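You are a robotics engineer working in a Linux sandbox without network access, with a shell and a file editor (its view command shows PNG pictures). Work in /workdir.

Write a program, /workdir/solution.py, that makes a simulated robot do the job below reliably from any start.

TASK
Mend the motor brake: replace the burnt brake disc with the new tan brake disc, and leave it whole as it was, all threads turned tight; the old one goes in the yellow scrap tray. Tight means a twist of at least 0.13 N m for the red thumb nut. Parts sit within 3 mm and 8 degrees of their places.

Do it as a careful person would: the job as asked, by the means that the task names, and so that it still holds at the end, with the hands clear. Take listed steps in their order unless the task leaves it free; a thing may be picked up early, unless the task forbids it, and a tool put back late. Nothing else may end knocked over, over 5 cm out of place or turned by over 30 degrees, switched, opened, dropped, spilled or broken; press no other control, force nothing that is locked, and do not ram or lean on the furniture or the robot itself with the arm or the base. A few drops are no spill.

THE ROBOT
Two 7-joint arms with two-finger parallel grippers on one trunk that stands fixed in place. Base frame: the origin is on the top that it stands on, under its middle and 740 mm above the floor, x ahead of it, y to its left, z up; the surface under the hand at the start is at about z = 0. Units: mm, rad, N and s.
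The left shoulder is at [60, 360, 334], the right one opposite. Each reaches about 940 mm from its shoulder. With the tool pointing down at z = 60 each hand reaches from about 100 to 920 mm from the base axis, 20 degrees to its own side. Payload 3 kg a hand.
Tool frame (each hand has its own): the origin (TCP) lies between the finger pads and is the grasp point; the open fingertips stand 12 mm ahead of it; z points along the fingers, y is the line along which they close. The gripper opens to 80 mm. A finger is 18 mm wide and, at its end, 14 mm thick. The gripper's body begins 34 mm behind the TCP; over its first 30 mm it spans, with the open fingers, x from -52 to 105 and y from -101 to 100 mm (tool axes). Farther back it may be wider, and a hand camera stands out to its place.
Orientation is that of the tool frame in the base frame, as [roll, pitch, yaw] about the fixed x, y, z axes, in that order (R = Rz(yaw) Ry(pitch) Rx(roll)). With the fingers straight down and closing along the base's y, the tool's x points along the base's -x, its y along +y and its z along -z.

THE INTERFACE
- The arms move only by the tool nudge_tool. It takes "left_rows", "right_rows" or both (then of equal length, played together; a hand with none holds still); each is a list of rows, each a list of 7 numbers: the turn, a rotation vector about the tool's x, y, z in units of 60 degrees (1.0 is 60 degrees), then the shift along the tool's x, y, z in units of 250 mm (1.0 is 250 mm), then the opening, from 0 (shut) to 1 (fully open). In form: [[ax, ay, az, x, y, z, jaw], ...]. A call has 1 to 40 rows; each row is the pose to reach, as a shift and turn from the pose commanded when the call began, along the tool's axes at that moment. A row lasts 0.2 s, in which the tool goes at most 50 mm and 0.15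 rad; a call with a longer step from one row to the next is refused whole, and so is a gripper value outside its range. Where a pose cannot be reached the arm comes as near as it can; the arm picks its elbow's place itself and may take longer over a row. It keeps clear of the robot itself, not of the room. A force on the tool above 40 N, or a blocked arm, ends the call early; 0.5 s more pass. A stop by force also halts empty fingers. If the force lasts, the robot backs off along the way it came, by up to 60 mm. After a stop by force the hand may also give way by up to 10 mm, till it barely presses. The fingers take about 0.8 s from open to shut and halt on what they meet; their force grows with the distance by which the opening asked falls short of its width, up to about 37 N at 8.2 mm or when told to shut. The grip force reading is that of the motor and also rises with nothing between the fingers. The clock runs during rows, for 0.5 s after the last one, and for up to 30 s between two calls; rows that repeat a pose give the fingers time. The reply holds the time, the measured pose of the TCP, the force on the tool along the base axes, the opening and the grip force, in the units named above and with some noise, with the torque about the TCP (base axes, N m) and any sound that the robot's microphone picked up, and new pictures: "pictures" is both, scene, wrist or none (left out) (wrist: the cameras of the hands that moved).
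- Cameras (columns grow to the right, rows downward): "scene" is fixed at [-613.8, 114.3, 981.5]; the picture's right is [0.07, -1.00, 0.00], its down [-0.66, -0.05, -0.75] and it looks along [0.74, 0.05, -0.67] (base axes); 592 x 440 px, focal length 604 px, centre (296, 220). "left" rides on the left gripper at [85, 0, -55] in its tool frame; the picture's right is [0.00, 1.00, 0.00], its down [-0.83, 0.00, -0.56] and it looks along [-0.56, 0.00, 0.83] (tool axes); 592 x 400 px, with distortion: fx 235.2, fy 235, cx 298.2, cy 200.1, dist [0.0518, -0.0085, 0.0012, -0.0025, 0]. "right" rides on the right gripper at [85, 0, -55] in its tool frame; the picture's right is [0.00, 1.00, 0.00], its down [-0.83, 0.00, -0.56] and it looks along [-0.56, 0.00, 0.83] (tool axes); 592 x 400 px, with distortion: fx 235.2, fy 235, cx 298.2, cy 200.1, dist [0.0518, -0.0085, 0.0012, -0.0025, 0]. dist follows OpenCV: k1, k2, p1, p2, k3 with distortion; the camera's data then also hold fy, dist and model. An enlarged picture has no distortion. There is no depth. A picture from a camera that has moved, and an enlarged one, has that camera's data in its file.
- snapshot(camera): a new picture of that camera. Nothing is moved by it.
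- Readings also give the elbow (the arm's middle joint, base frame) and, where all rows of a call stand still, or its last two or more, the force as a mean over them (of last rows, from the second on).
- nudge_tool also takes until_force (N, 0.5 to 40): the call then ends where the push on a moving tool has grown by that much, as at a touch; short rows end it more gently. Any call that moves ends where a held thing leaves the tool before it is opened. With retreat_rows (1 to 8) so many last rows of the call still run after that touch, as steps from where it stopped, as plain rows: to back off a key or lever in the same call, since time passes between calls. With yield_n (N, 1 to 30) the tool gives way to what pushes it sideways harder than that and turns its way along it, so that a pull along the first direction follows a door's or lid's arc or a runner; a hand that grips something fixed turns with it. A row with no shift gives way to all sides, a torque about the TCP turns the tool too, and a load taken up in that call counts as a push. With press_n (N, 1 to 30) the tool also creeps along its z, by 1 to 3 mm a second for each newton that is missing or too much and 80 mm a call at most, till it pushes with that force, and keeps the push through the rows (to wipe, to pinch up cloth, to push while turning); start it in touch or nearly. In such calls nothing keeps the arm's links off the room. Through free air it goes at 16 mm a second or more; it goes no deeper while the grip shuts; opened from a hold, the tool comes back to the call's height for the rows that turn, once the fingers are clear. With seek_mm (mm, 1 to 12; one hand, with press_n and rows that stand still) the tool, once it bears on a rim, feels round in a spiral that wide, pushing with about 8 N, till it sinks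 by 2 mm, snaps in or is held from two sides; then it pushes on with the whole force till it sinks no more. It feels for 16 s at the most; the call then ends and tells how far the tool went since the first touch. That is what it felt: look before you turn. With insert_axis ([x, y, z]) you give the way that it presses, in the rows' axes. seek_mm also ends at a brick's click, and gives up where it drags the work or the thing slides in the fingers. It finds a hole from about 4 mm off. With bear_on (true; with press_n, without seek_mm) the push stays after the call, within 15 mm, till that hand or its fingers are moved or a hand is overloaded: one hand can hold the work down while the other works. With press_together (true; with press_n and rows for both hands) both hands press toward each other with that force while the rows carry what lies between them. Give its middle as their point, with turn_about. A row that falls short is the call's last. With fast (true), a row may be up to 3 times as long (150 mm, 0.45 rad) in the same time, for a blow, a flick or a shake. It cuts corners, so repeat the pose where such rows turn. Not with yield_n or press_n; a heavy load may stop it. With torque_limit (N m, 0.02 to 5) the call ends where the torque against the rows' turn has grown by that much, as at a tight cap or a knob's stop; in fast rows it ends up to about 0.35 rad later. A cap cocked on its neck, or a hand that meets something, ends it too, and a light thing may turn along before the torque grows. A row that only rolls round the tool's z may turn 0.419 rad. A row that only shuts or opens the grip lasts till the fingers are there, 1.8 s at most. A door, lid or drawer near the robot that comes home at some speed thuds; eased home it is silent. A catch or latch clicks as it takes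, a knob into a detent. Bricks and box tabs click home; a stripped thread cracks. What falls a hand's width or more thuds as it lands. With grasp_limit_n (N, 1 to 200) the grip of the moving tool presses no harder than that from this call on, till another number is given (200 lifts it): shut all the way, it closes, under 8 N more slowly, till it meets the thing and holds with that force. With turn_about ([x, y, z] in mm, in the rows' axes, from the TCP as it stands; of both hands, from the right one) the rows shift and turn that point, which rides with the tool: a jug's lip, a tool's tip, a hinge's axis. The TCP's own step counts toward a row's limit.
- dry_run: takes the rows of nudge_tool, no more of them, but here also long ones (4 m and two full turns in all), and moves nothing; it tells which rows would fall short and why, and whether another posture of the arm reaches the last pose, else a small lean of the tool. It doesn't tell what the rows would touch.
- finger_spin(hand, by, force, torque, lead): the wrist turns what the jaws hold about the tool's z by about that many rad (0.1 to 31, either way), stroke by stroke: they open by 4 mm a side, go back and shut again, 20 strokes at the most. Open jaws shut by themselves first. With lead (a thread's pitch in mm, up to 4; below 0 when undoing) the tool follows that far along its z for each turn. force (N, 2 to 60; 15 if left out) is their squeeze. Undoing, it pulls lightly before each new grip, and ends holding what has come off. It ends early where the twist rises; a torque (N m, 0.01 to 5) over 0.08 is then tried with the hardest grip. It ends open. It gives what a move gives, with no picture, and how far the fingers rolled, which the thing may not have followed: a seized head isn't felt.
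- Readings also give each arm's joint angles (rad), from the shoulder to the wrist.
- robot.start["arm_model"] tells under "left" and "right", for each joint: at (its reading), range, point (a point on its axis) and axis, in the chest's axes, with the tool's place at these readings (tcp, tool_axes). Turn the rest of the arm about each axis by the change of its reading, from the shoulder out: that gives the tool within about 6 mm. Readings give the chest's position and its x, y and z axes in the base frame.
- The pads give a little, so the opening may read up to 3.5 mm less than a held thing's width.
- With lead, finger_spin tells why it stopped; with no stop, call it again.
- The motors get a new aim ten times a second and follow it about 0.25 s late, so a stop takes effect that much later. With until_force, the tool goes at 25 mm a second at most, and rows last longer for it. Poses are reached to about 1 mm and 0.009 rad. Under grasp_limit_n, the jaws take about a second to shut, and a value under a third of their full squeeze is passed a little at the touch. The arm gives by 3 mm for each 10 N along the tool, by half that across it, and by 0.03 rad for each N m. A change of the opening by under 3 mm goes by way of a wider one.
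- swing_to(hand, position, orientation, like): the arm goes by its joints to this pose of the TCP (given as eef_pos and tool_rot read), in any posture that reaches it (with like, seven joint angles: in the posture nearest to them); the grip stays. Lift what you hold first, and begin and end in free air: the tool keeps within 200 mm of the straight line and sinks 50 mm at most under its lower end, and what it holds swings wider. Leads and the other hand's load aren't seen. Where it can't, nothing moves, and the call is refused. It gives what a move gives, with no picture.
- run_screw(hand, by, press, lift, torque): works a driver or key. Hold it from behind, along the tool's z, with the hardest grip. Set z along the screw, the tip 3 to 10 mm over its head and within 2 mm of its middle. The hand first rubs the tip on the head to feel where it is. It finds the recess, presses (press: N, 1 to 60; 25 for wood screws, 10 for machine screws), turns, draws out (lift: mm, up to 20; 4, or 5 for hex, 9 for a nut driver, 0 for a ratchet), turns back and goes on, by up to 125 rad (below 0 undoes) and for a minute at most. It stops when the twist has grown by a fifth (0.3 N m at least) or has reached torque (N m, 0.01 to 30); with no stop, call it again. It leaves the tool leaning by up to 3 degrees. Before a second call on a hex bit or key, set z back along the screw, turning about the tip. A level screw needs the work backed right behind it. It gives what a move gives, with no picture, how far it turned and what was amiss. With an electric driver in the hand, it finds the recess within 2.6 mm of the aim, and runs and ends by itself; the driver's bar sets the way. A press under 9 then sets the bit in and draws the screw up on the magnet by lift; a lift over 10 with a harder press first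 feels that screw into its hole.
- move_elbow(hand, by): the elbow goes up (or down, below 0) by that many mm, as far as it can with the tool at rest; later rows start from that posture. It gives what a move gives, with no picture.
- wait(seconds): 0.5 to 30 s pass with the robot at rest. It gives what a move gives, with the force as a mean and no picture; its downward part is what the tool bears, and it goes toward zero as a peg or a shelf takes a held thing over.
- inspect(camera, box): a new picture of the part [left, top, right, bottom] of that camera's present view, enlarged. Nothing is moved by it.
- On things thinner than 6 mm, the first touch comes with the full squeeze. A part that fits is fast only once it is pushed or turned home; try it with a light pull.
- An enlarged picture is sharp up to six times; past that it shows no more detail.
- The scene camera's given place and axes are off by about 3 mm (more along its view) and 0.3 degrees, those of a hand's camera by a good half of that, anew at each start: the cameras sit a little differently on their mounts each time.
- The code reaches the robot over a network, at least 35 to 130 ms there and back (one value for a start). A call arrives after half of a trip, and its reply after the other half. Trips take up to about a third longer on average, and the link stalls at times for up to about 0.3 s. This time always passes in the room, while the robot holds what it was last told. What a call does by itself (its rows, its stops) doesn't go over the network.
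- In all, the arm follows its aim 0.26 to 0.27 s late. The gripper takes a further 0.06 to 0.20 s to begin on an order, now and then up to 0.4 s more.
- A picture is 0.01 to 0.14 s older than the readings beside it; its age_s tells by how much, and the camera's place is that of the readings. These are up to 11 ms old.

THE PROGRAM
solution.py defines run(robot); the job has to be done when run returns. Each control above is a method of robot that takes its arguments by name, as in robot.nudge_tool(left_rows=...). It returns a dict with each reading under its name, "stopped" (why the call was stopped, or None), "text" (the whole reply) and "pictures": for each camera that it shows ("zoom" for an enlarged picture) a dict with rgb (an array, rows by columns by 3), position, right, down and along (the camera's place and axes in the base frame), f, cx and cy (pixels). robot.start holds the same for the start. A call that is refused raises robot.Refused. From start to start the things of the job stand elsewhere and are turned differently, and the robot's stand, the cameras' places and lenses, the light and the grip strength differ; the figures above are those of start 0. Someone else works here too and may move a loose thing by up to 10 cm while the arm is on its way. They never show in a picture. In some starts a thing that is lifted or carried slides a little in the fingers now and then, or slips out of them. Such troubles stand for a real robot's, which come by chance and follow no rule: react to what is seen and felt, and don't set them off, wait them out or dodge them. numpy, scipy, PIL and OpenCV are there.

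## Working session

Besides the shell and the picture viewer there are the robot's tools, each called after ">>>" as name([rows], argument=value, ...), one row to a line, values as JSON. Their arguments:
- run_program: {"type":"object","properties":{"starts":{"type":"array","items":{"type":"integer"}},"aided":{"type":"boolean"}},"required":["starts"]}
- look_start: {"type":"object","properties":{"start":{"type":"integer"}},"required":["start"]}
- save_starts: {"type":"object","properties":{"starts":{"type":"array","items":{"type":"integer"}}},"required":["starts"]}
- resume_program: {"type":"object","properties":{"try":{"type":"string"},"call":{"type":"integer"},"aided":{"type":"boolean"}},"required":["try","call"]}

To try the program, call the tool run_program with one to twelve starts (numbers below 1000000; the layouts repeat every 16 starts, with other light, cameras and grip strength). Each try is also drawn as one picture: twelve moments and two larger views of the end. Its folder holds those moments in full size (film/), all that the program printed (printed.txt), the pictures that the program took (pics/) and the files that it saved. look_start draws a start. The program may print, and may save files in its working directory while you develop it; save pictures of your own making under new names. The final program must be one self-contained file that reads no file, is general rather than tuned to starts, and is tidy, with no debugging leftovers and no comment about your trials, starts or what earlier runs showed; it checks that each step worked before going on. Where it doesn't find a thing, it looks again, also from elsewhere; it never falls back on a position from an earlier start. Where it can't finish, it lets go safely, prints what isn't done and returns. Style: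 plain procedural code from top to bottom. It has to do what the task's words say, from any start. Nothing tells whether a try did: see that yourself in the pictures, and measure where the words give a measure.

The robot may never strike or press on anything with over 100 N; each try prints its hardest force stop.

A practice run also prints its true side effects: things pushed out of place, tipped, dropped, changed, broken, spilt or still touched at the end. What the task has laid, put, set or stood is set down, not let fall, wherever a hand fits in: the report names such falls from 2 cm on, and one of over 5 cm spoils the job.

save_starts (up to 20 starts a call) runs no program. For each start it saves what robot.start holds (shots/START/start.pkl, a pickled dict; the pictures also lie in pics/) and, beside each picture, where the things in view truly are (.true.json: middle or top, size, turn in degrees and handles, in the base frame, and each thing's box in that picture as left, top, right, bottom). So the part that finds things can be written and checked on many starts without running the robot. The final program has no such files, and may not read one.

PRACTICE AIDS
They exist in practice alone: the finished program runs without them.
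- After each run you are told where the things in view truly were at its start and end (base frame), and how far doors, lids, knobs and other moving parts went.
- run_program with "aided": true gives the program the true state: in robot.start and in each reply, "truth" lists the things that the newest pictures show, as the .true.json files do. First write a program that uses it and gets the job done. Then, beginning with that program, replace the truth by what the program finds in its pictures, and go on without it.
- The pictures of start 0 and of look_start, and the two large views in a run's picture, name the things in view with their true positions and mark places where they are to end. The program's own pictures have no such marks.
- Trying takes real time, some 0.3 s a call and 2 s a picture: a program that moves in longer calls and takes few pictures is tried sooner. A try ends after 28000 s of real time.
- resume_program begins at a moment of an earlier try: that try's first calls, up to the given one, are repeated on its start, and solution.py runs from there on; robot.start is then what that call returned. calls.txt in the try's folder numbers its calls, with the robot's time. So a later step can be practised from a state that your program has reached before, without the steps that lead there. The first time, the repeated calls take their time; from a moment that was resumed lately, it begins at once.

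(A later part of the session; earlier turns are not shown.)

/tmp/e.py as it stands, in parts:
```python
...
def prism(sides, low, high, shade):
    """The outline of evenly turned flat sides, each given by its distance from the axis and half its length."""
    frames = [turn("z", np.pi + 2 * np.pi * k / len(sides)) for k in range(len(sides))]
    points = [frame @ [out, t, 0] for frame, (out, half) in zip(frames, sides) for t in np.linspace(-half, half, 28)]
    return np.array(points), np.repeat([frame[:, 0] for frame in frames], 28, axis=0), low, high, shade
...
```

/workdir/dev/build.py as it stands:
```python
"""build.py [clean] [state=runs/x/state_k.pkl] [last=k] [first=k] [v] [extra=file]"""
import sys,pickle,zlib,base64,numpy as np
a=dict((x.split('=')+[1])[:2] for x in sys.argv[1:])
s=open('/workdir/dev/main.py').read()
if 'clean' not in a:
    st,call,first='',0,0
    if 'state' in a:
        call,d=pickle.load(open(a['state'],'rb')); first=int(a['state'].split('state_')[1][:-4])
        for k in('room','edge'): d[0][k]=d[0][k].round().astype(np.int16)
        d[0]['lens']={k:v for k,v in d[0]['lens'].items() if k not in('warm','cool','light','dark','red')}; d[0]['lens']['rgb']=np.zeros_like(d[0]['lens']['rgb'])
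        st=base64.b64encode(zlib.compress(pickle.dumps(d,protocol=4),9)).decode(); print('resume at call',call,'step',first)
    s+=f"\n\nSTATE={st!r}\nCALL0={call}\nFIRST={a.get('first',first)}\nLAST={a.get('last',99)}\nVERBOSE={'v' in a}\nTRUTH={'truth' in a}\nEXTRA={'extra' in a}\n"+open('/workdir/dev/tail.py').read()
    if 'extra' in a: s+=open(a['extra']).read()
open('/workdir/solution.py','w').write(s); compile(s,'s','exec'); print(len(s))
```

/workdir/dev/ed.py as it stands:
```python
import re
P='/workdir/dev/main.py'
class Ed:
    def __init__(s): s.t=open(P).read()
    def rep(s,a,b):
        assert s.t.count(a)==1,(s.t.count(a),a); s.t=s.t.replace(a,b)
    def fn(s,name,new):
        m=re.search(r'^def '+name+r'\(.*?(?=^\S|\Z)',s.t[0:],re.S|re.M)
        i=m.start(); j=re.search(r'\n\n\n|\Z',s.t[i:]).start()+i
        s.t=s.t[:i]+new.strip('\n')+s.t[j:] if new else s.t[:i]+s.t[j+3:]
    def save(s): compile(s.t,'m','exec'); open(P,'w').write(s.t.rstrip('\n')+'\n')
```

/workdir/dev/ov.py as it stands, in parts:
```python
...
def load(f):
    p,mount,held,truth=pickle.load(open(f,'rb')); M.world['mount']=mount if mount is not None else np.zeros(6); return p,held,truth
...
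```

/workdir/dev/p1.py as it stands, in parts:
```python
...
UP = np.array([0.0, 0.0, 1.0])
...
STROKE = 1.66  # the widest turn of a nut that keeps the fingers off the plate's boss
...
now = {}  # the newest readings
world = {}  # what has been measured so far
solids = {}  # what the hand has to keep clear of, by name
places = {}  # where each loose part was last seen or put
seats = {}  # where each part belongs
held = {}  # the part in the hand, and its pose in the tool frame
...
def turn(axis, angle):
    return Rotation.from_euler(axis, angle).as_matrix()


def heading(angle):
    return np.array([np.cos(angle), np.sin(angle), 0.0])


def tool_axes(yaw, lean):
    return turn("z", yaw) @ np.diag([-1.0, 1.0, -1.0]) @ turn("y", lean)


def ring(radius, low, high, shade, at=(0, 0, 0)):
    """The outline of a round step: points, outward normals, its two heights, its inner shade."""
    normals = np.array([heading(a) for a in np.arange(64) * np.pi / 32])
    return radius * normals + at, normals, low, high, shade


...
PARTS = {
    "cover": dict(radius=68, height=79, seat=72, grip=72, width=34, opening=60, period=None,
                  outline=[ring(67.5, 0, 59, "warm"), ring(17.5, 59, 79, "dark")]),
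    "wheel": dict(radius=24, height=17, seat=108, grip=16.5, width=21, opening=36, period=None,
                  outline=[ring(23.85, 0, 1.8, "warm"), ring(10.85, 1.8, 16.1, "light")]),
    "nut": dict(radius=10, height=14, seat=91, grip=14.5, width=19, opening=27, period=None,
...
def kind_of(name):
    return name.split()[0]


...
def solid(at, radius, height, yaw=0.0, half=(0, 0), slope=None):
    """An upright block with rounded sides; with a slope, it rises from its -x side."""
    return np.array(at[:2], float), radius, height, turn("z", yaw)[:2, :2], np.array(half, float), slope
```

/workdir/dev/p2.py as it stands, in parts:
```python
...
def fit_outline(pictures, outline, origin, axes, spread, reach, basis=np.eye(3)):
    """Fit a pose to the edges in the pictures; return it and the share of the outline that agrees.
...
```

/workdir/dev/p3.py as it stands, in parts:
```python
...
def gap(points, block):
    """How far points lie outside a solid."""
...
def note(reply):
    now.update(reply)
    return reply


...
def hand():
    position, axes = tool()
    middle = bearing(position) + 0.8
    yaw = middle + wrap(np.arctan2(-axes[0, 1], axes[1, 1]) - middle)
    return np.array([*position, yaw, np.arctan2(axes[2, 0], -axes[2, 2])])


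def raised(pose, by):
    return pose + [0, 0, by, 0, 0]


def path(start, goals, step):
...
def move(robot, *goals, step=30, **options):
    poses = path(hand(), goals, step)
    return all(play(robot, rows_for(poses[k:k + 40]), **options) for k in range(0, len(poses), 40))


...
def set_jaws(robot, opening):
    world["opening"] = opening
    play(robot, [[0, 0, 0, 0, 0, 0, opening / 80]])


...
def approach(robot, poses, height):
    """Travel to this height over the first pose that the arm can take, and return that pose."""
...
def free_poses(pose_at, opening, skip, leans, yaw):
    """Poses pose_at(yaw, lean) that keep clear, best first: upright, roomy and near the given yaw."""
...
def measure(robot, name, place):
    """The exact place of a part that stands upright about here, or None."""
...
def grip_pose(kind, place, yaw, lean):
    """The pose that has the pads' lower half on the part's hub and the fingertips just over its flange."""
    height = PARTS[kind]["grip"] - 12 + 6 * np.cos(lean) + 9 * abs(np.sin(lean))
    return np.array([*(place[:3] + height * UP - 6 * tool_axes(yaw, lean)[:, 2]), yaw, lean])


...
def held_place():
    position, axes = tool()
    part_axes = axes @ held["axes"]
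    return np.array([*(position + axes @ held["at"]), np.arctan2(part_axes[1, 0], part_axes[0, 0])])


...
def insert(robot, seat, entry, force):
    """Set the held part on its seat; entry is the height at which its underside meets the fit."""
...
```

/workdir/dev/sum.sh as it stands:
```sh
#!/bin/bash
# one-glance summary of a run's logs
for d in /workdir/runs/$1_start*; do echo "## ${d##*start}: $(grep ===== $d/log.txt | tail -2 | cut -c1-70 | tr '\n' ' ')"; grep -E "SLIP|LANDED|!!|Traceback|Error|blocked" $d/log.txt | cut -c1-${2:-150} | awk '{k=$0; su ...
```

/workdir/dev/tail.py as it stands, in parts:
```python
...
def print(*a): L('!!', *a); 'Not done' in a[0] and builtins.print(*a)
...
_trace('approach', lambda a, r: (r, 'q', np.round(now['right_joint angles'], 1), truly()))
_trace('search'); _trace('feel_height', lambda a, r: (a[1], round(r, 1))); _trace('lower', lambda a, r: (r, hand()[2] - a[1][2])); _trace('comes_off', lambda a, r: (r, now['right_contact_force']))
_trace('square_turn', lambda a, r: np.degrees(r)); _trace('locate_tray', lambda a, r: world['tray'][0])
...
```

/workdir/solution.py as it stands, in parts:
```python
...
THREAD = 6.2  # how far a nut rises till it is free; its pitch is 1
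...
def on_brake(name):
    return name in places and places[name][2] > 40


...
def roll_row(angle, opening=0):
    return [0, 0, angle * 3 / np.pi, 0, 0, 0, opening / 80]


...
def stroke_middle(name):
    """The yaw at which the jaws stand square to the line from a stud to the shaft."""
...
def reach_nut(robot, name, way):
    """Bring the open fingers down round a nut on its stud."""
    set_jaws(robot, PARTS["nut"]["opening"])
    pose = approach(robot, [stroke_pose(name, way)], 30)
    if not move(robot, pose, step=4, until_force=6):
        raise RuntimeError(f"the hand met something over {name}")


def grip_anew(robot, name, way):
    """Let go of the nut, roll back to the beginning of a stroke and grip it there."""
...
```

```bash
cd /workdir; cat > /tmp/t2.py <<'E'
exec(open('/tmp/t.py').read().split("rows=[]")[0])
for low,high in((0,4.6),(1,3.7),(1.5,3.7),(1,4.0),(2,4.0),(0.5,3.3)):
    out=[];err=[]
    for f,v in D:
        p,h,t=load(f); x=[x for x in t if 'plate' in x['name']][0]
        o,A,s=M.fit_outline([p],[M.prism([(33.5,42)]*3,low,high,'warm')],np.array(v[:3])+[1,1,0],M.turn('z',np.radians(v[5])),[8,8,0,0,0,.2],8)
        off=min((A@M.heading(k*M.THIRD) for k in range(3)),key=lambda u:np.linalg.norm(np.array(x['centre'][:2])-12.25*u[:2]-v[:2]))
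        e=o[:2]-(np.array(x['centre'][:2])-12.25*off[:2]); u=p['position'][:2]-o[:2]; u/=np.linalg.norm(u)
        out.append(s); err.append((e@u,e@[-u[1],u[0]]))
    print(low,high,np.sort(out).round(2),np.mean(err,0),np.std(err,0))
E
python3 /tmp/t2.py
```

```text
16
0 4.6 [0.6  0.65 0.67 0.67 0.67 0.67 0.67 0.67 0.67 0.67 0.67 0.67 0.67 0.67 0.67 0.87] [-0.12 -0.21] [0.93 0.67]
1 3.7 [0.8  0.93 0.98 0.98 0.99 1.   1.   1.   1.   1.   1.   1.   1.   1.   1.   1.  ] [ 0.21 -0.36] [0.82 0.78]
1.5 3.7 [0.75 0.77 0.85 0.93 0.95 0.95 0.96 0.99 0.99 1.   1.   1.   1.   1.   1.   1.  ] [ 0.35 -0.35] [0.81 0.75]
1 4.0 [0.67 0.8  0.81 0.82 0.82 0.83 0.99 1.   1.   1.   1.   1.   1.   1.   1.   1.  ] [ 0.29 -0.39] [0.83 0.83]
2 4.0 [0.8  0.9  0.94 0.98 0.98 0.99 1.   1.   1.   1.   1.   1.   1.   1.   1.   1.  ] [ 0.53 -0.35] [0.8  0.75]
0.5 3.3 [0.6  0.67 0.81 0.87 0.92 0.93 0.93 0.94 0.95 0.95 0.99 0.99 1.   1.   1.   1.  ] [ 0.03 -0.36] [0.85 0.78]
```

```bash
cd /workdir; cat > /tmp/e.py <<'E'
import sys; sys.path.insert(0,'dev')
from ed import Ed
e=Ed()
e.rep('prism([(33.5, 42)] * 3, 0, 4.6, "warm")','prism([(33.5, 42)] * 3, 1, 3.7, "warm")')
e.rep('if share > 0.4 else None','if share > 0.3 else None')
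e.rep('''TWIST = 0.2  # N m, for the nuts
''','''CAMERA = np.array([85.0, 0.0, -55.0])  # in the tool frame
''')
e.rep('tool_axes(yaw, 0.6) @ [85, 0, -55]','tool_axes(yaw, 0.6) @ CAMERA')
e.rep('probe=(0, 14)','probe=(6, 14)')
e.rep('''def clearance(poses, opening, skip=()):
    """For each pose, the least gap between the hand, with what it holds, and the things round it."""
    blocks = [block for name, block in solids.items() if name not in skip]
    blocks += [solid(place, PARTS[kind_of(name)]["radius"], place[2] + PARTS[kind_of(name)]["height"])
               for name, place in places.items() if name not in skip]
''','''def obstacles(skip):
    blocks = {name: solid(place, PARTS[kind_of(name)]["radius"], place[2] + PARTS[kind_of(name)]["height"])
              for name, place in places.items()}
    return [block for name, block in {**solids, **blocks}.items() if name not in skip]


def in_sight(name, pose):
    """Whether nothing stands between a part and the hand camera at this pose."""
    rim = ring(PARTS[kind_of(name)]["radius"], 0, 0, None, places[name][:3] + 5 * UP)[0]
    rays = rim + np.linspace(0, 1, 40)[:, None, None] * (pose[:3] + tool_axes(*pose[3:]) @ CAMERA - rim)
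    return all(gap(rays, block).min() > 0 for block in obstacles(fitted() if on_brake(name) else [name]))


def clearance(poses, opening, skip=()):
    """For each pose, the least gap between the hand, with what it holds, and the things round it."""
''')
e.rep('for block in blocks], axis=0)','for block in obstacles(skip)], axis=0)')
e.fn('play','''
def play(robot, rows, **options):
    """Play rows and tell whether they ran through; a part that has left the fingers is a trouble."""
    before = held and held_place()
    stopped = note(robot.nudge_tool(right_rows=rows, **options))["stopped"]
    if held and now["right_grip_width"] < PARTS[kind_of(held["name"])]["width"] - 6:
        name = held["name"]
        if name in seats and any(np.linalg.norm((place - seats[name])[:2]) < 12 for place in (before, held_place())):
            places[name] = loose_seat(name)
        held.clear()
        raise RuntimeError(f"the {name} slipped out of the fingers")
    return not stopped
''')
e.rep('''def in_tray(point):''','''def loose_seat(name):
    """Where a part rests when it is merely laid in its place."""
    return seats[name] + [0, 0, THREAD * (kind_of(name) == "nut"), 0]


def fitted():
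    """The names of the brake's own solids and of the parts on it."""
    return world["fixed"] + [name for name in places if on_brake(name)]


def in_tray(point):''')
e.rep('''def fitted():
    """The names of the brake's own solids and of the parts on it."""
    return world["fixed"] + [name for name in places if on_brake(name)]


def grasp(''','def grasp(')
e.rep('return seats[name] + [0, 0, THREAD * (kind == "nut"), 0]','return loose_seat(name)')
e.rep('loose, middle = seats[name] + [0, 0, THREAD, 0], stroke_middle(name)','loose, middle = loose_seat(name), stroke_middle(name)')
e.rep('places[name] = seats[name] + [0, 0, THREAD, 0]','places[name] = loose_seat(name)')
e.rep('def approach(robot, poses, height):','def approach(robot, poses, height, needed=True):')
e.rep('''                break
    raise RuntimeError("the hand cannot get there")''','''                break
    if needed:
        raise RuntimeError("the hand cannot get there")
    return None''')
e.rep('''def fit_tray(pictures):''','''def rise_over(robot, place):
    """Bring the hand camera straight over a place; tell whether the arm could."""
    def pose_at(yaw, lean):
        return np.array([*(np.array([*place[:2], 250 + place[2] / 3]) - tool_axes(yaw, lean) @ CAMERA), yaw, lean])

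    return approach(robot, free_poses(pose_at, 80, (), [0.4], hand()[3], 15), 0, needed=False) is not None


def fit_tray(pictures):''')
e.rep('''        pose = approach(robot, poses, 60) if poses else None
        found = place if on_brake(name) and "plate" in seats else None if pose is None else measure(robot, name, place)
        if found is None:
            world["misses"].append(solid(places.pop(name), 16, 10))
            continue
        places[name] = found
        if np.linalg.norm((found - place)[:2]) < 3:
            pose = grip_pose(kind, found, *pose[3:])
''','''        pose = approach(robot, poses, 60, needed=False)
        found = place if on_brake(name) and "plate" in seats else None
        if found is None and pose is not None and in_sight(name, hand()):
            found = measure(robot, name, place)
        if found is None and rise_over(robot, place):
            found = measure(robot, name, place)
        if found is None:
            world["misses"].append(solid(places.pop(name), 16, 10))
            continue
        places[name] = found
        if np.linalg.norm((found - place)[:2]) < 3:
            if pose is None:
                raise RuntimeError(f"there is no room to grip the {name}")
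            pose = grip_pose(kind, found, *pose[3:])
            if hand()[2] > pose[2] + 70 or abs(hand()[4] - pose[4]) > 0.03:
                approach(robot, [pose], 60)
''')
e.rep('move(robot, raised(pose, -5), step=2.5, until_force=4)','move(robot, raised(pose, -5), step=1.3, until_force=3)')
e.fn('tighten','''
def turn_against(robot, name, twist):
    """Do a nut up by one slow stroke, as far as this twist takes it; return how far the hand turned."""
    grip_anew(robot, name, 1)
    start = hand()[3]
    play(robot, [roll_row(STROKE * k / 24) for k in range(1, 25)], torque_limit=twist)
    return start - hand()[3]


def tighten(robot, name):
    """Turn a nut well past the twist asked for, till a fresh grip meets a firm twist at once."""
    reach_nut(robot, name, 1)
    for _ in range(4):
        turn_against(robot, name, 0.28)
        turn_against(robot, name, 0.28)
        if turn_against(robot, name, 0.18) < 0.25:
            places[name] = seats[name].copy()
            set_jaws(robot, PARTS["nut"]["opening"])
            move(robot, raised(hand(), 30))
            return
    raise RuntimeError(f"{name} does not get tight")
''')
e.save()
E
python3 /tmp/e.py; sed -i "s/^_trace('search');/_trace('turn_against', lambda a, r: (a[1:], round(r, 2), now['right_wrist_torque'][2], now['right_grip_force'])); _trace('rise_over'); _trace('search');/" dev/tail.py; python3 dev/build.py v
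```

```text
55497
```

>>> run_program(starts=[15,3,4,9,16,17,21,22,23,27,29,30], aided=true)

```text
start 15: the program ran to its end; ended at 1090 s after 570 calls; force stops 1, the hardest at 40 N; side effects: none; picture: runs/029_start15/film.png
truly, at the start (base frame, mm): tan brake disc middle [167.0, 199.0, 10.0], turned -157.0 degrees; brake cover middle [223.0, 117.0, 112.0], turned -135.0 degrees; brk scrap top [131.0, -74.0, 4.0], turned -135.0 degrees; leaflet middle [621.0, 229.0, 133.0], turned -145.0 degrees
truly, at the end (base frame, mm): brake cover middle [223.0, 117.0, 112.0], turned -135.0 degrees; burnt brake disc middle [131.0, -74.0, 14.0], turned -90.0 degrees; brk scrap top [131.0, -74.0, 4.0], turned -135.0 degrees; yellow scrap tray middle [131.0, -74.0, 15.0], turned -135.0 degrees; wing nut middle [285.0, -87.0, 10.0], turned -147.0 degrees; leaflet middle [622.0, 228.0, 133.0], turned -144.0 degrees

start 3: the program ran to its end; ended at 646 s after 758 calls; force stops 0; side effects: none; picture: runs/029_start3/film.png
truly, at the start (base frame, mm): tan brake disc middle [167.0, 204.0, 10.0], turned 75.0 degrees; brake cover middle [223.0, 117.0, 112.0], turned -135.0 degrees; brk scrap top [131.0, -74.0, 4.0], turned -135.0 degrees; leaflet middle [523.0, 116.0, 133.0], turned -139.0 degrees
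truly, at the end (base frame, mm): tan brake disc middle [167.0, 204.0, 10.0], turned 75.0 degrees; pressure plate middle [406.0, -179.0, 9.0], turned -122.0 degrees; red thumb nut middle [286.0, 242.0, 7.0], turned 143.0 degrees; red thumb nut middle [279.0, 307.0, 7.0], turned -46.0 degrees; red thumb nut middle [87.0, 138.0, 7.0], turned 89.0 degrees; code wheel middle [277.0, -38.0, 9.0], turned -120.0 degrees; brake cover middle [420.0, 287.0, 40.0], turned -135.0 degrees; burnt brake disc middle [125.0, -72.0, 14.0], turned -88.0 degrees; brk scrap top [131.0, -74.0, 4.0], turned -135.0 degrees; leaflet middle [523.0, 116.0, 133.0], turned -139.0 degrees; yellow scrap tray middle [131.0, -74.0, 15.0], turned -135.0 degrees; wing nut middle [285.0, -87.0, 10.0], turned -147.0 degrees
Not done: fit the new disc

start 4: the program ran to its end; ended at 1149 s after 561 calls; force stops 0; side effects: none; picture: runs/029_start4/film.png
truly, at the start (base frame, mm): tan brake disc middle [288.0, 318.0, 10.0], turned 154.0 degrees; brake cover middle [293.0, 187.0, 112.0], turned -135.0 degrees; brk scrap top [88.0, 135.0, 4.0], turned 87.0 degrees; leaflet middle [705.0, 84.0, 133.0], turned -138.0 degrees
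truly, at the end (base frame, mm): brake cover middle [293.0, 187.0, 112.0], turned -133.0 degrees; burnt brake disc middle [89.0, 142.0, 14.0], turned -105.0 degrees; brk scrap top [88.0, 135.0, 4.0], turned 87.0 degrees; yellow scrap tray middle [88.0, 135.0, 15.0], turned 87.0 degrees; wing nut middle [356.0, -16.0, 10.0], turned -147.0 degrees

start 9: the program ran to its end; ended at 1076 s after 516 calls; force stops 0; side effects: none; picture: runs/029_start9/film.png
truly, at the start (base frame, mm): tan brake disc middle [363.0, 128.0, 10.0], turned -64.0 degrees; brake cover middle [223.0, 117.0, 112.0], turned -135.0 degrees; brk scrap top [131.0, -74.0, 4.0], turned -135.0 degrees; leaflet middle [581.0, -57.0, 133.0], turned -135.0 degrees
truly, at the end (base frame, mm): brake cover middle [223.0, 117.0, 112.0], turned -135.0 degrees; burnt brake disc middle [132.0, -72.0, 14.0], turned -89.0 degrees; brk scrap top [131.0, -74.0, 4.0], turned -135.0 degrees; yellow scrap tray middle [131.0, -74.0, 15.0], turned -135.0 degrees; wing nut middle [285.0, -87.0, 10.0], turned -147.0 degrees; leaflet middle [581.0, -57.0, 133.0], turned -135.0 degrees

start 16: the program ran to its end; ended at 1077 s after 547 calls; force stops 0; side effects: none; picture: runs/029_start16/film.png
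truly, at the start (base frame, mm): tan brake disc middle [360.0, 115.0, 10.0], turned -164.0 degrees; brake cover middle [293.0, 187.0, 112.0], turned -135.0 degrees; brk scrap top [202.0, -4.0, 4.0], turned -135.0 degrees; leaflet middle [612.0, 23.0, 133.0], turned -130.0 degrees; wing nut middle [356.0, -16.0, 10.0], turned -147.0 degrees
truly, at the end (base frame, mm): tan brake disc middle [293.0, 188.0, 87.0], turned -135.0 degrees; brake cover middle [293.0, 187.0, 112.0], turned -135.0 degrees; burnt brake disc middle [205.0, -5.0, 14.0], turned -124.0 degrees; brk scrap top [202.0, -4.0, 4.0], turned -135.0 degrees; yellow scrap tray middle [202.0, -4.0, 15.0], turned -135.0 degrees; wing nut middle [356.0, -16.0, 10.0], turned -147.0 degrees; leaflet middle [612.0, 23.0, 133.0], turned -130.0 degrees

start 17: the program ran to its end; ended at 342 s after 427 calls; force stops 0; side effects: none; picture: runs/029_start17/film.png
truly, at the start (base frame, mm): tan brake disc middle [112.0, 230.0, 10.0], turned -65.0 degrees; brake cover middle [223.0, 117.0, 112.0], turned -135.0 degrees; brk scrap top [131.0, -74.0, 4.0], turned -135.0 degrees; leaflet middle [653.0, 84.0, 133.0], turned -142.0 degrees
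truly, at the end (base frame, mm): tan brake disc middle [112.0, 230.0, 10.0], turned -65.0 degrees; brake cover middle [215.0, 119.0, 114.0], turned -132.0 degrees; brk scrap top [131.0, -74.0, 4.0], turned -135.0 degrees
Not done: take off the cover

start 21: the program ran to its end; ended at 1095 s after 528 calls; force stops 0; side effects: none; picture: runs/029_start21/film.png
truly, at the start (base frame, mm): tan brake disc middle [341.0, -14.0, 10.0], turned 106.0 degrees; brake cover middle [225.0, 90.0, 112.0], turned -90.0 degrees; brk scrap top [120.0, -109.0, 4.0], turned 92.0 degrees; leaflet middle [516.0, 367.0, 133.0], turned -78.0 degrees
truly, at the end (base frame, mm): brake cover middle [225.0, 90.0, 112.0], turned -90.0 degrees; burnt brake disc middle [120.0, -109.0, 14.0], turned -56.0 degrees; brk scrap top [120.0, -109.0, 4.0], turned 92.0 degrees; wing nut middle [413.0, -10.0, 10.0], turned -102.0 degrees; yellow scrap tray middle [120.0, -109.0, 15.0], turned 92.0 degrees; leaflet middle [516.0, 367.0, 133.0], turned -78.0 degrees

start 22: the program ran to its end; ended at 167 s after 205 calls; force stops 2, the hardest at 40 N; side effects: none; picture: runs/029_start22/film.png
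truly, at the start (base frame, mm): tan brake disc middle [372.0, 241.0, 10.0], turned -140.0 degrees; brake cover middle [293.0, 187.0, 112.0], turned -135.0 degrees; leaflet middle [635.0, 96.0, 133.0], turned -141.0 degrees; wing nut middle [356.0, -16.0, 10.0], turned -147.0 degrees
truly, at the end (base frame, mm): tan brake disc middle [372.0, 241.0, 10.0], turned -140.0 degrees; brake cover middle [293.0, 187.0, 112.0], turned -135.0 degrees; brk scrap top [93.0, 137.0, 4.0], turned 160.0 degrees; leaflet middle [635.0, 96.0, 133.0], turned -141.0 degrees; wing nut middle [356.0, -16.0, 10.0], turned -147.0 degrees
Not done: take off the cover

start 23: the program ran to its end; ended at 1874 s after 761 calls; force stops 0; side effects: none; picture: runs/029_start23/film.png
truly, at the start (base frame, mm): tan brake disc middle [112.0, 202.0, 10.0], turned -87.0 degrees; brake cover middle [293.0, 187.0, 112.0], turned -135.0 degrees; wing nut middle [356.0, -16.0, 10.0], turned -147.0 degrees; leaflet middle [724.0, 210.0, 133.0], turned -124.0 degrees
truly, at the end (base frame, mm): tan brake disc middle [293.0, 187.0, 88.0], turned -45.0 degrees; pressure plate middle [302.0, 178.0, 94.0], turned -135.0 degrees; red thumb nut middle [328.0, 153.0, 98.0], turned -138.0 degrees; red thumb nut middle [306.0, 235.0, 98.0], turned -72.0 degrees; red thumb nut middle [246.0, 175.0, 98.0], turned 39.0 degrees; code wheel middle [339.0, 44.0, 9.0], turned -81.0 degrees; brake cover middle [484.0, -53.0, 40.0], turned -137.0 degrees; burnt brake disc middle [205.0, -5.0, 14.0], turned -125.0 degrees; brk scrap top [202.0, -4.0, 4.0], turned -135.0 degrees; yellow scrap tray middle [202.0, -4.0, 15.0], turned -135.0 degrees; wing nut middle [356.0,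 -16.0, 10.0], turned -147.0 degrees
Not done: refit nut 3

start 27: the program ran to its end; ended at 1119 s after 526 calls; force stops 1, the hardest at 40 N; side effects: none; picture: runs/029_start27/film.png
truly, at the start (base frame, mm): tan brake disc middle [98.0, 140.0, 10.0], turned 27.0 degrees; brake cover middle [223.0, 117.0, 112.0], turned -135.0 degrees; leaflet middle [600.0, 63.0, 133.0], turned -142.0 degrees
truly, at the end (base frame, mm): brake cover middle [223.0, 117.0, 112.0], turned -135.0 degrees; burnt brake disc middle [163.0, -28.0, 13.0], turned -114.0 degrees; yellow scrap tray middle [164.0, -28.0, 15.0], turned 140.0 degrees; wing nut middle [285.0, -87.0, 10.0], turned -147.0 degrees; leaflet middle [600.0, 63.0, 133.0], turned -142.0 degrees

start 29: the program ran to its end; ended at 1170 s after 698 calls; force stops 1, the hardest at 40 N; side effects: none; picture: runs/029_start29/film.png
truly, at the start (base frame, mm): tan brake disc middle [96.0, 211.0, 10.0], turned -176.0 degrees; brake cover middle [293.0, 187.0, 112.0], turned -135.0 degrees; brk scrap top [193.0, 32.0, 4.0], turned -155.0 degrees; leaflet middle [695.0, 112.0, 133.0], turned -122.0 degrees; wing nut middle [356.0, -16.0, 10.0], turned -147.0 degrees
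truly, at the end (base frame, mm): brake cover middle [293.0, 187.0, 112.0], turned -135.0 degrees; burnt brake disc middle [192.0, 33.0, 14.0], turned -110.0 degrees; brk scrap top [193.0, 32.0, 4.0], turned -155.0 degrees; yellow scrap tray middle [193.0, 32.0, 15.0], turned -155.0 degrees; wing nut middle [356.0, -16.0, 10.0], turned -147.0 degrees; leaflet middle [695.0, 112.0, 133.0], turned -122.0 degrees

start 30: the program ran to its end; ended at 1044 s after 524 calls; force stops 0; side effects: none; picture: runs/029_start30/film.png
truly, at the start (base frame, mm): tan brake disc middle [19.0, 165.0, 10.0], turned 80.0 degrees; brake cover middle [223.0, 117.0, 112.0], turned -135.0 degrees; brk scrap top [131.0, -74.0, 4.0], turned -135.0 degrees; leaflet middle [526.0, 49.0, 133.0], turned -120.0 degrees
truly, at the end (base frame, mm): brake cover middle [223.0, 117.0, 112.0], turned -135.0 degrees; burnt brake disc middle [131.0, -74.0, 14.0], turned -90.0 degrees; brk scrap top [131.0, -74.0, 4.0], turned -135.0 degrees; yellow scrap tray middle [131.0, -74.0, 15.0], turned -135.0 degrees; wing nut middle [285.0, -87.0, 10.0], turned -147.0 degrees; leaflet middle [526.0, 49.0, 133.0], turned -120.0 degrees
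```

```bash
cd /workdir; dev/sum.sh 029 170 7
```

```text
## 15:  550 1057.4 ===== 20 refit the cover real 1597 wall 231  570 1090.0 ===== end real 1633 wall 231 
 281 499.7 !! fit the new disc: the hand met something over the disc
## 16:  527 1045.1 ===== 20 refit the cover real 1565 wall 211  547 1076.7 ===== end real 1601 wall 211 
 260 494.7 SLIP disc from [348.7 -83. 20.8 2.24 -0. ] at [348.5 -75.1 169.5 2.24 -0. ]
 262 494.7 LANDED disc [([352.0, -82.0, 10.0], -156.0, 0)]
 262 494.7 !! fit the new disc: the disc slipped out of the fingers
## 17:  14 13.8 ===== 2 take off the cover real 22 wall 294  427 341.9 ===== end real 630 wall 173 
 25 28.7 SLIP cover from [222.2 113.5 144.5 1.41 0. ] at [265.7 58.9 227.2 1.36 -0. ]
 27 28.7 LANDED cover [([215.0, 119.0, 114.0], -132.0, 4)]
 27 28.7 !! take off the cover: the cover slipped out of the fingers
 125 86.0 !! take off the cover: the cover was not found
 425 340.0 !! Not done: take off the cover
## 21:  506 1056.8 ===== 20 refit the cover real 1559 wall 209  528 1094.7 ===== end real 1601 wall 209 
## 22:  15 13.9 ===== 2 take off the cover real 24 wall 286  205 166.7 ===== end real 302 wall 223 
 21 25.6 !! take off the cover: the fingers did not close on the cover
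 47 40.4 !! take off the cover: the cover was not found
 162 133.5 !! take off the cover: the hand met something on its way
 196 157.0 > 10 {} stopped in row 9 the arm was blocked; the commanded pose is [561.7, -92.2, 311.1] F [-0.2, 0.3, -0.6] T -0.02 [] w 60.3
 196 159.3 !! take off the cover: the hand met something on its way
 201 162.0 > 9 {} stopped in row 3 the arm was blocked (hand on something outs [561.7, -90.6, 311.6] F [0.4, 0.2, -0.9] T 0.0 [] w 60.2
 201 163.2 !! take off the cover: the hand met something on its way
## 23:  395 838.9 ===== 15 refit nut 3 real 1213 wall 117  761 1874.4 ===== end real 2560 wall 117 
 186 404.1 SLIP nut 3 from [245.7 174.1 114.2 4.24 0. ] at [182.3 125.5 139.5 3.15 0.01]
 188 404.1 LANDED nut 3 [([404.0, 97.0, 7.0], -86.0, 0), ([403.0, 269.0, 7.0], 27.0, 0), ([109.0, 88.0, 7.0], 18.0, 180)]
 188 404.1 !! take off nut 3: the nut 3 slipped out of the fingers
 198 417.9 !! take off nut 3: nut 3 is not on its stud
 439 943.4 !! refit nut 3: nut 3 does not take the thread
 533 1217.8 !! refit nut 3: nut 3 does not run down
 759 1872.5 !! Not done: refit nut 3
## 27:  506 1085.5 ===== 20 refit the cover real 1554 wall 237  526 1118.9 ===== end real 1590 wall 237 
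## 29:  678 1136.2 ===== 20 refit the cover real 1710 wall 248  698 1169.8 ===== end real 1752 wall 248 
 329 490.1 !! fit the new disc: the hand met something over the disc
 423 581.7 !! refit the pressure plate: the fingers did not close on the plate
## 3:  241 498.8 ===== 11 fit the new disc real 752 wall 244  758 646.2 ===== end real 1909 wall 244 
 67 92.2 !! take off nut 1: the hand met something over nut 1
 340 525.0 !! fit the new disc: there is no room to grip the disc
 756 644.3 !! Not done: fit the new disc
## 30:  504 1012.8 ===== 20 refit the cover real 1479 wall 219  524 1043.8 ===== end real 1512 wall 219 
## 4:  541 1117.1 ===== 20 refit the cover real 1650 wall 247  561 1148.6 ===== end real 1688 wall 247 
## 9:  496 1041.1 ===== 20 refit the cover real 1482 wall 192  516 1075.4 ===== end real 1521 wall 192 
```

```bash
cd /workdir; f(){ grep -v " dry " runs/029_start$1/log.txt | awk -v a=$2 -v b=$3 '$1>=a && $1<=b' | cut -c1-${4:-190}; }; echo 22; f 22 15 34; echo 3; f 3 62 72;  echo 15; f 15 240 283 | grep -v "> [0-9]* {} \[" ; echo 29; f 29 300 330 | grep -v "> [0-9]* {} \[" | tail -9;  f 29 405 424 | tail -12
```

```text
22
 15 13.9 fit_outline (([ 91.93, 137.64, 0. ]), ([ 0. , 0. , -19.73]), (0.65))
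 15 13.9 fit_outline (([ 92.2 , 136.11, 0. ]), ([ 0. , 0. , -14.89]), (0.57))
 15 13.9 fit_outline (([ 93.77, 138.39, 0. ]), ([ 0. , 0. , 54.63]), (0.17))
 15 13.9 fit_outline (([ 93.58, 137.98, 0. ]), ([ 0. , 0. , 54.41]), (0.18))
 15 13.9 fit_outline (([ 93.49, 136.07, 0. ]), ([ 0. , 0. , 87.22]), (0.17))
 15 13.9 fit_outline (([ 91.74, 135.6 , 0. ]), ([ 0. , 0. , 89.1]), (0.17))
 15 13.9 fit_outline (([ 91.91, 137.65, 0. ]), ([ 0. , 0. , 160.19]), (0.64))
 15 13.9 fit_outline (([ 91.94, 137.65, 0. ]), ([ 0. , 0. , 160.32]), (0.64))
 15 13.9 locate_tray [ 91.93 137.64]
 15 13.9 ===== 2 take off the cover real 24 wall 286
 16 13.9 > 1 {} [195.0, 173.2, 406.2] F [-0.1, -0.2, -0.6] T 0.01 [] w 60.0
 18 17.6 > 10 {} [295.9, 187.2, 207.1] F [0.4, -0.6, -0.6] T -0.02 [] w 60.0
 18 20.4 approach (([293.95, 186.43, 144. , 1.34, 0. ]), 'q', ([ 0.8, 0.3, 0.3, 2. , -0.1, 0.8, -0.1]), '')
 19 20.4 true [('cover', [293.0, 187.0, 112.0], -135.0, 0)]
 19 20.4 fit_outline (([293.5 , 184.65, 75.22]), ([0., 0., 0.]), (0.9))
 20 20.4 > 16 {'until_force': 4} stopped in row 16 touch was asked; the commanded pose now li [289.7, 185.7, 143.5] F [-1.2, -0.7, 1.3] T 0.02 [] w 60.0
 21 24.5 > 1 {} stopped in row 1 the force on the tool passed its limit at 4 [291.2, 185.4, 144.1] F [0.1, 0.0, 0.3] T -0.01 [] w 37.5
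 21 25.6 !! take off the cover: the fingers did not close on the cover
 22 25.6 > 1 {} [291.1, 185.4, 144.0] F [-0.4, -0.3, -0.7] T 0.01 [] w 47.3
 23 26.5 > 4 {} [289.8, 187.5, 260.9] F [-0.4, -0.2, 0.6] T -0.02 [] w 47.3
 24 27.9 > 1 {} [289.8, 187.6, 260.7] F [-0.1, 1.0, 0.6] T 0.05 [] w 60.5
 25 28.9 search [584.5 504.5 0. 0. ]
 25 28.9 approach (None, 'q', ([ 0.8, 0.2, 0.4, 2. , -0.1, 0.9, -0.1]), '')
 25 28.9 approach (None, 'q', ([ 0.8, 0.2, 0.4, 2. , -0.1, 0.9, -0.1]), '')
 25 28.9 rise_over False
 26 28.9 search [182. 512.5 0. 0. ]
 28 28.9 approach (None, 'q', ([ 0.8, 0.2, 0.4, 2. , -0.1, 0.9, -0.1]), '')
 28 28.9 approach (None, 'q', ([ 0.8, 0.2, 0.4, 2. , -0.1, 0.9, -0.1]), '')
 28 28.9 rise_over False
 29 28.9 search [577. 483.5 0. 0. ]
 29 28.9 approach (None, 'q', ([ 0.8, 0.2, 0.4, 2. , -0.1, 0.9, -0.1]), '')
 29 28.9 approach (None, 'q', ([ 0.8, 0.2, 0.4, 2. , -0.1, 0.9, -0.1]), '')
 29 28.9 rise_over False
 30 28.9 search [592.6 524. 0. 0. ]
 30 28.9 approach (None, 'q', ([ 0.8, 0.2, 0.4, 2. , -0.1, 0.9, -0.1]), '')
 30 28.9 approach (None, 'q', ([ 0.8, 0.2, 0.4, 2. , -0.1, 0.9, -0.1]), '')
 30 28.9 rise_over False
 33 28.9 > 10 {} [322.3, -44.7, 394.9] F [-0.4, 0.3, 0.0] T -0.02 [] w 60.5
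 34 32.6 > 3 {} [327.5, -90.4, 429.4] F [0.5, 0.0, -0.3] T 0.01 [] w 60.5
 34 33.8 approach (([327.24, -91.95, 426.61, 0.8 , 0.6 ]), 'q', ([ 0.6, -0.2, 0.2, 2. , 0. , 1.9, -0. ]), '')
3
 62 83.9 > 1 {} [277.1, -37.8, 45.8] F [0.3, 0.4, 0.4] T 0.0 [] w 27.1
 63 84.9 > 1 {} [277.1, -37.8, 45.7] F [-1.3, 0.3, -0.3] T 0.0 [] w 27.1
 65 85.8 > 10 {} [256.3, 82.1, 180.2] F [0.7, -0.6, -0.7] T 0.01 [-135.0] w 27.1
 66 88.6 > 2 {} [259.8, 83.2, 137.0] F [-0.7, -0.3, -0.5] T 0.0 [-135.0] w 27.1
 66 89.7 approach (([256.72, 82.31, 105.5 , 1.53, 0. ]), 'q', ([ 0.7, 0.2, 0.5, 2.4, -0.2, 0.5, -0.3]), '')
 67 89.7 > 8 {'until_force': 6} stopped in row 8 touch was asked; the commanded pose now lie [253.9, 81.7, 107.3] F [1.2, 0.9, -0.9] T -0.02 [-135.0] w 27.2
 67 92.2 !! take off nut 1: the hand met something over nut 1
 68 92.2 > 1 {} [253.8, 81.7, 107.3] F [0.8, 0.0, -0.5] T 0.0 [-135.0] w 37.3
 69 93.2 > 6 {} [254.6, 83.1, 262.5] F [0.7, 0.5, 0.8] T -0.01 [-135.0] w 37.3
 70 95.1 > 1 {} [254.6, 83.3, 262.2] F [0.7, 0.3, 0.3] T 0.0 [-135.0] w 27.1
 71 96.2 > 1 {} [254.6, 83.3, 262.1] F [-1.3, 0.2, -0.6] T -0.02 [-135.0] w 27.1
15
 256 464.4 approach (([167.27, 199.18, 21.99, 1.9 , 0.12]), 'q', ([ 0.9, 0.6, 0.5, 2.1, -0.5, 0.7, -0.2]), '')
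 261 470.8 approach (([207.22, 239.2 , 166.24, 0.8 , 0.4 ]), 'q', ([ 0.9, 0.6, 0.4, 1.6, -0.1, 1.3, 0.6]), '')
 261 470.8 rise_over True
 262 470.8 fit_outline (([165.92, 199. , 0. ]), ([0., 0., 0.]), (1.0))
 262 470.8 square_turn 23.051027
 267 477.2 approach (([165.69, 199.68, 21.99, 1.9 , 0.12]), 'q', ([ 0.9, 0.6, 0.5, 2. , -0.5, 0.8, -0.2]), '')
 268 477.2 > 16 {'until_force': 4} [164.4, 199.3, 21.4] F [-0.1, -0.7, -0.1] T -0.01 [] w 38.1
 269 482.0 grasp ('disc', ([-1.85, -0. , 21.43]), 25.1, 45.2, [0.3, 0.4, 0.4])
 272 487.2 approach (([465.84, 296.69, 21.5 , 1.8 , 0.12]), 'q', ([ 0.9, 1.2, 0.3, 0.9, -0.4, 1.2, -0.6]), ('HELD', 'disc', ([-0. , -0.9, 0.4]), 0, 25.1))
 273 487.2 > 6 {'until_force': 4} [467.9, 296.4, 31.4] F [0.0, -0.8, -1.1] T 0.03 [] w 25.1
 274 489.1 > 16 {'until_force': 3} stopped in row 10 touch was asked; the commanded pose now li [466.6, 295.9, 21.4] F [0.6, -1.0, 0.2] T 0.01 [] w 25.1
 274 491.6 lower (True_, (-0.09814718464155803))
 279 495.8 approach (([466.72, 295.25, 21. , 1.62, 0. ]), 'q', ([ 0.8, 1.1, 0.4, 1.1, -0.4, 1. , -0.5]), '')
 280 495.8 true [('disc', [467.0, 294.0, 10.0], -163.0, 0)]
 280 495.8 fit_outline (([466.73, 294.54, 0. ]), ([ 0. , 0. , 17.26]), (0.99))
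 280 495.8 square_turn 17.236925
 281 495.8 > 15 {'until_force': 4} stopped in row 15 touch was asked; the commanded pose now li [466.6, 294.6, 25.1] F [0.2, 0.6, 0.0] T -0.03 [] w 38.1
 281 499.7 !! fit the new disc: the hand met something over the disc
29
 327 488.5 approach (([ 96.92, 210.54, 21. , 1.15, 0. ]), 'q', ([ 1.1, 0.5, 0.4, 2.1, -0.4, 0.6, 0.6]), '')
 328 488.5 true [('disc', [96.0, 211.0, 10.0], -176.0, 0)]
 328 488.5 fit_outline (([ 96.37, 209.58, 0. ]), ([0. , 0. , 3.9]), (0.88))
 328 488.5 square_turn 4.427415
 329 488.5 > 15 {'until_force': 4} [94.6, 209.9, 69.4] F [-1.1, 0.6, -0.3] T 0.02 [] w 38.2
 329 490.1 !! fit the new disc: the hand met something over the disc
 416 572.9 approach (([447.67, 214.17, 18. , 2.63, 0. ]), 'q', ([ 0.5, 0.9, 0.5, 1.6, -0.6, 0.8, -1.3]), '')
 418 572.9 > 6 {} [406.2, 254.4, 166.9] F [-0.2, -0.1, -0.4] T 0.02 [] w 56.4
 418 574.9 approach (([407.26, 254.19, 166.24, 2.36, 0.4 ]), 'q', ([ 0.9, 0.8, 0.4, 1.4, -0.7, 1.3, -0.9]), '')
 418 574.9 rise_over True
 419 574.9 true [('nut', [412.0, 261.0, 7.0], -27.0, 0)]
 419 574.9 fit_outline (([447.65, 214.33, 0. ]), ([ 0. , 0. , 59.94]), (1.0))
 421 574.9 > 6 {} [448.0, 215.5, 78.3] F [0.3, 0.9, -0.2] T -0.01 [] w 56.4
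 421 577.0 approach (([447.65, 214.33, 18. , 2.63, 0. ]), 'q', ([ 0.5, 0.9, 0.5, 1.6, -0.5, 0.9, -1.3]), '')
 422 577.0 > 16 {'until_force': 4} [447.0, 213.9, 17.1] F [0.4, -0.5, 1.5] T -0.04 [] w 56.4
 423 580.8 > 1 {} stopped in row 1 the force on the tool passed its limit at 4 [447.0, 213.6, 17.1] F [-0.9, -0.5, 1.9] T 0.0 [] w 54.1
 423 581.7 !! refit the pressure plate: the fingers did not close on the plate
 424 581.7 > 1 {} [447.0, 213.7, 17.2] F [0.4, 0.4, 0.1] T 0.0 [] w 63.8
```

```bash
cd /workdir; for s in 15 27 29; do echo "#### $s"; grep -B3 -A1 -E "passed its limit|blocked" runs/029_start$s/log.txt | cut -c1-200; done; grep -h turn_against runs/029_start{4,9,21}/log.txt | sed -E 's/^ *[0-9]+ [0-9.]+ turn_against//' | paste - - - | cut -c1-200
```

```text
#### 15
 463 925.7 > 1 {} [176.5, 105.1, 105.9] F [0.1, 0.4, 0.4] T 0.02 [-116.0] w 26.3
 464 926.7 > 2 {} [176.5, 104.4, 136.3] F [0.6, 0.5, -0.3] T -0.02 [-116.0] w 26.3
 465 927.7 > 1 {} [176.4, 104.4, 136.1] F [-0.7, -0.6, 0.0] T -0.04 [-116.0] w 5.0
 466 928.7 > 19 {'until_force': 3} stopped in row 17 the force on the tool passed its limit at [176.0, 105.1, 117.5] F [0.3, -0.6, -0.4] T -0.01 [-116.0] w 5.0
 467 932.5 > 1 {} [176.5, 104.0, 142.5] F [0.2, -0.1, 0.3] T 0.01 [-116.0] w 5.0
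#### 27
 326 694.9 > 1 {} [257.3, 83.1, 106.2] F [0.0, 0.2, -0.1] T 0.02 [164.0] w 26.8
 327 696.2 > 1 {} [256.8, 81.7, 134.6] F [0.8, -0.4, 0.0] T 0.0 [164.0] w 26.8
 328 697.0 > 1 {} [256.9, 81.9, 134.5] F [0.1, -0.5, 0.9] T 0.0 [164.0] w 5.6
 329 698.3 > 18 {'until_force': 3} stopped in row 18 the force on the tool passed its limit at [257.8, 82.0, 117.0] F [-1.4, -0.2, 0.2] T 0.03 [164.0] w 5.6
 330 702.4 > 1 {} [258.6, 81.4, 142.5] F [-0.3, -0.2, 1.2] T 0.04 [164.0] w 5.6
#### 29
 421 574.9 > 6 {} [448.0, 215.5, 78.3] F [0.3, 0.9, -0.2] T -0.01 [] w 56.4
 421 577.0 approach (([447.65, 214.33, 18. , 2.63, 0. ]), 'q', ([ 0.5, 0.9, 0.5, 1.6, -0.5, 0.9, -1.3]), '')
 422 577.0 > 16 {'until_force': 4} [447.0, 213.9, 17.1] F [0.4, -0.5, 1.5] T -0.04 [] w 56.4
 423 580.8 > 1 {} stopped in row 1 the force on the tool passed its limit at 4 [447.0, 213.6, 17.1] F [-0.9, -0.5, 1.9] T 0.0 [] w 54.1
 423 581.7 !! refit the pressure plate: the fingers did not close on the plate
 (('nut 1', 0.28), (0.59), 0.0, 38.9)	 (('nut 1', 0.28), (0.61), -0.08, 39.2)	 (('nut 1', 0.18), (0.28), -0.14, 38.6)
 (('nut 1', 0.28), (0.64), -0.07, 39.2)	 (('nut 1', 0.28), (1.66), 0.12, 39.1)	 (('nut 1', 0.18), (0.01), -0.17, 38.5)
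 (('nut 2', 0.28), (1.54), -0.07, 39.4)	 (('nut 2', 0.28), (1.65), 0.19, 39.1)	 (('nut 2', 0.18), (0.02), -0.08, 38.8)
 (('nut 3', 0.28), (1.46), -0.04, 39.1)	 (('nut 3', 0.28), (0.67), -0.12, 39.5)	 (('nut 3', 0.18), (0.02), -0.04, 39.1)
 (('nut 1', 0.28), (1.05), -0.09, 36.4)	 (('nut 1', 0.28), (0.26), -0.12, 35.9)	 (('nut 1', 0.18), (0.02), -0.06, 35.7)
 (('nut 2', 0.28), (0.94), -0.08, 36.0)	 (('nut 2', 0.28), (1.65), 0.12, 35.8)	 (('nut 2', 0.18), (0.02), -0.16, 36.1)
 (('nut 3', 0.28), (1.66), 0.11, 36.2)	 (('nut 3', 0.28), (0.21), -0.15, 36.3)	 (('nut 3', 0.18), (0.03), -0.07, 35.7)
 (('nut 1', 0.28), (0.43), -0.11, 45.1)	 (('nut 1', 0.28), (0.44), -0.1, 45.7)	 (('nut 1', 0.18), (0.05), -0.08, 44.9)
 (('nut 2', 0.28), (1.16), -0.03, 45.3)	 (('nut 2', 0.28), (0.43), -0.16, 45.6)	 (('nut 2', 0.18), (0.07), -0.11, 44.8)
 (('nut 3', 0.28), (1.65), 0.16, 44.8)	 (('nut 3', 0.28), (0.18), -0.06, 44.9)	 (('nut 3', 0.18), (0.03), -0.07, 45.3)
```

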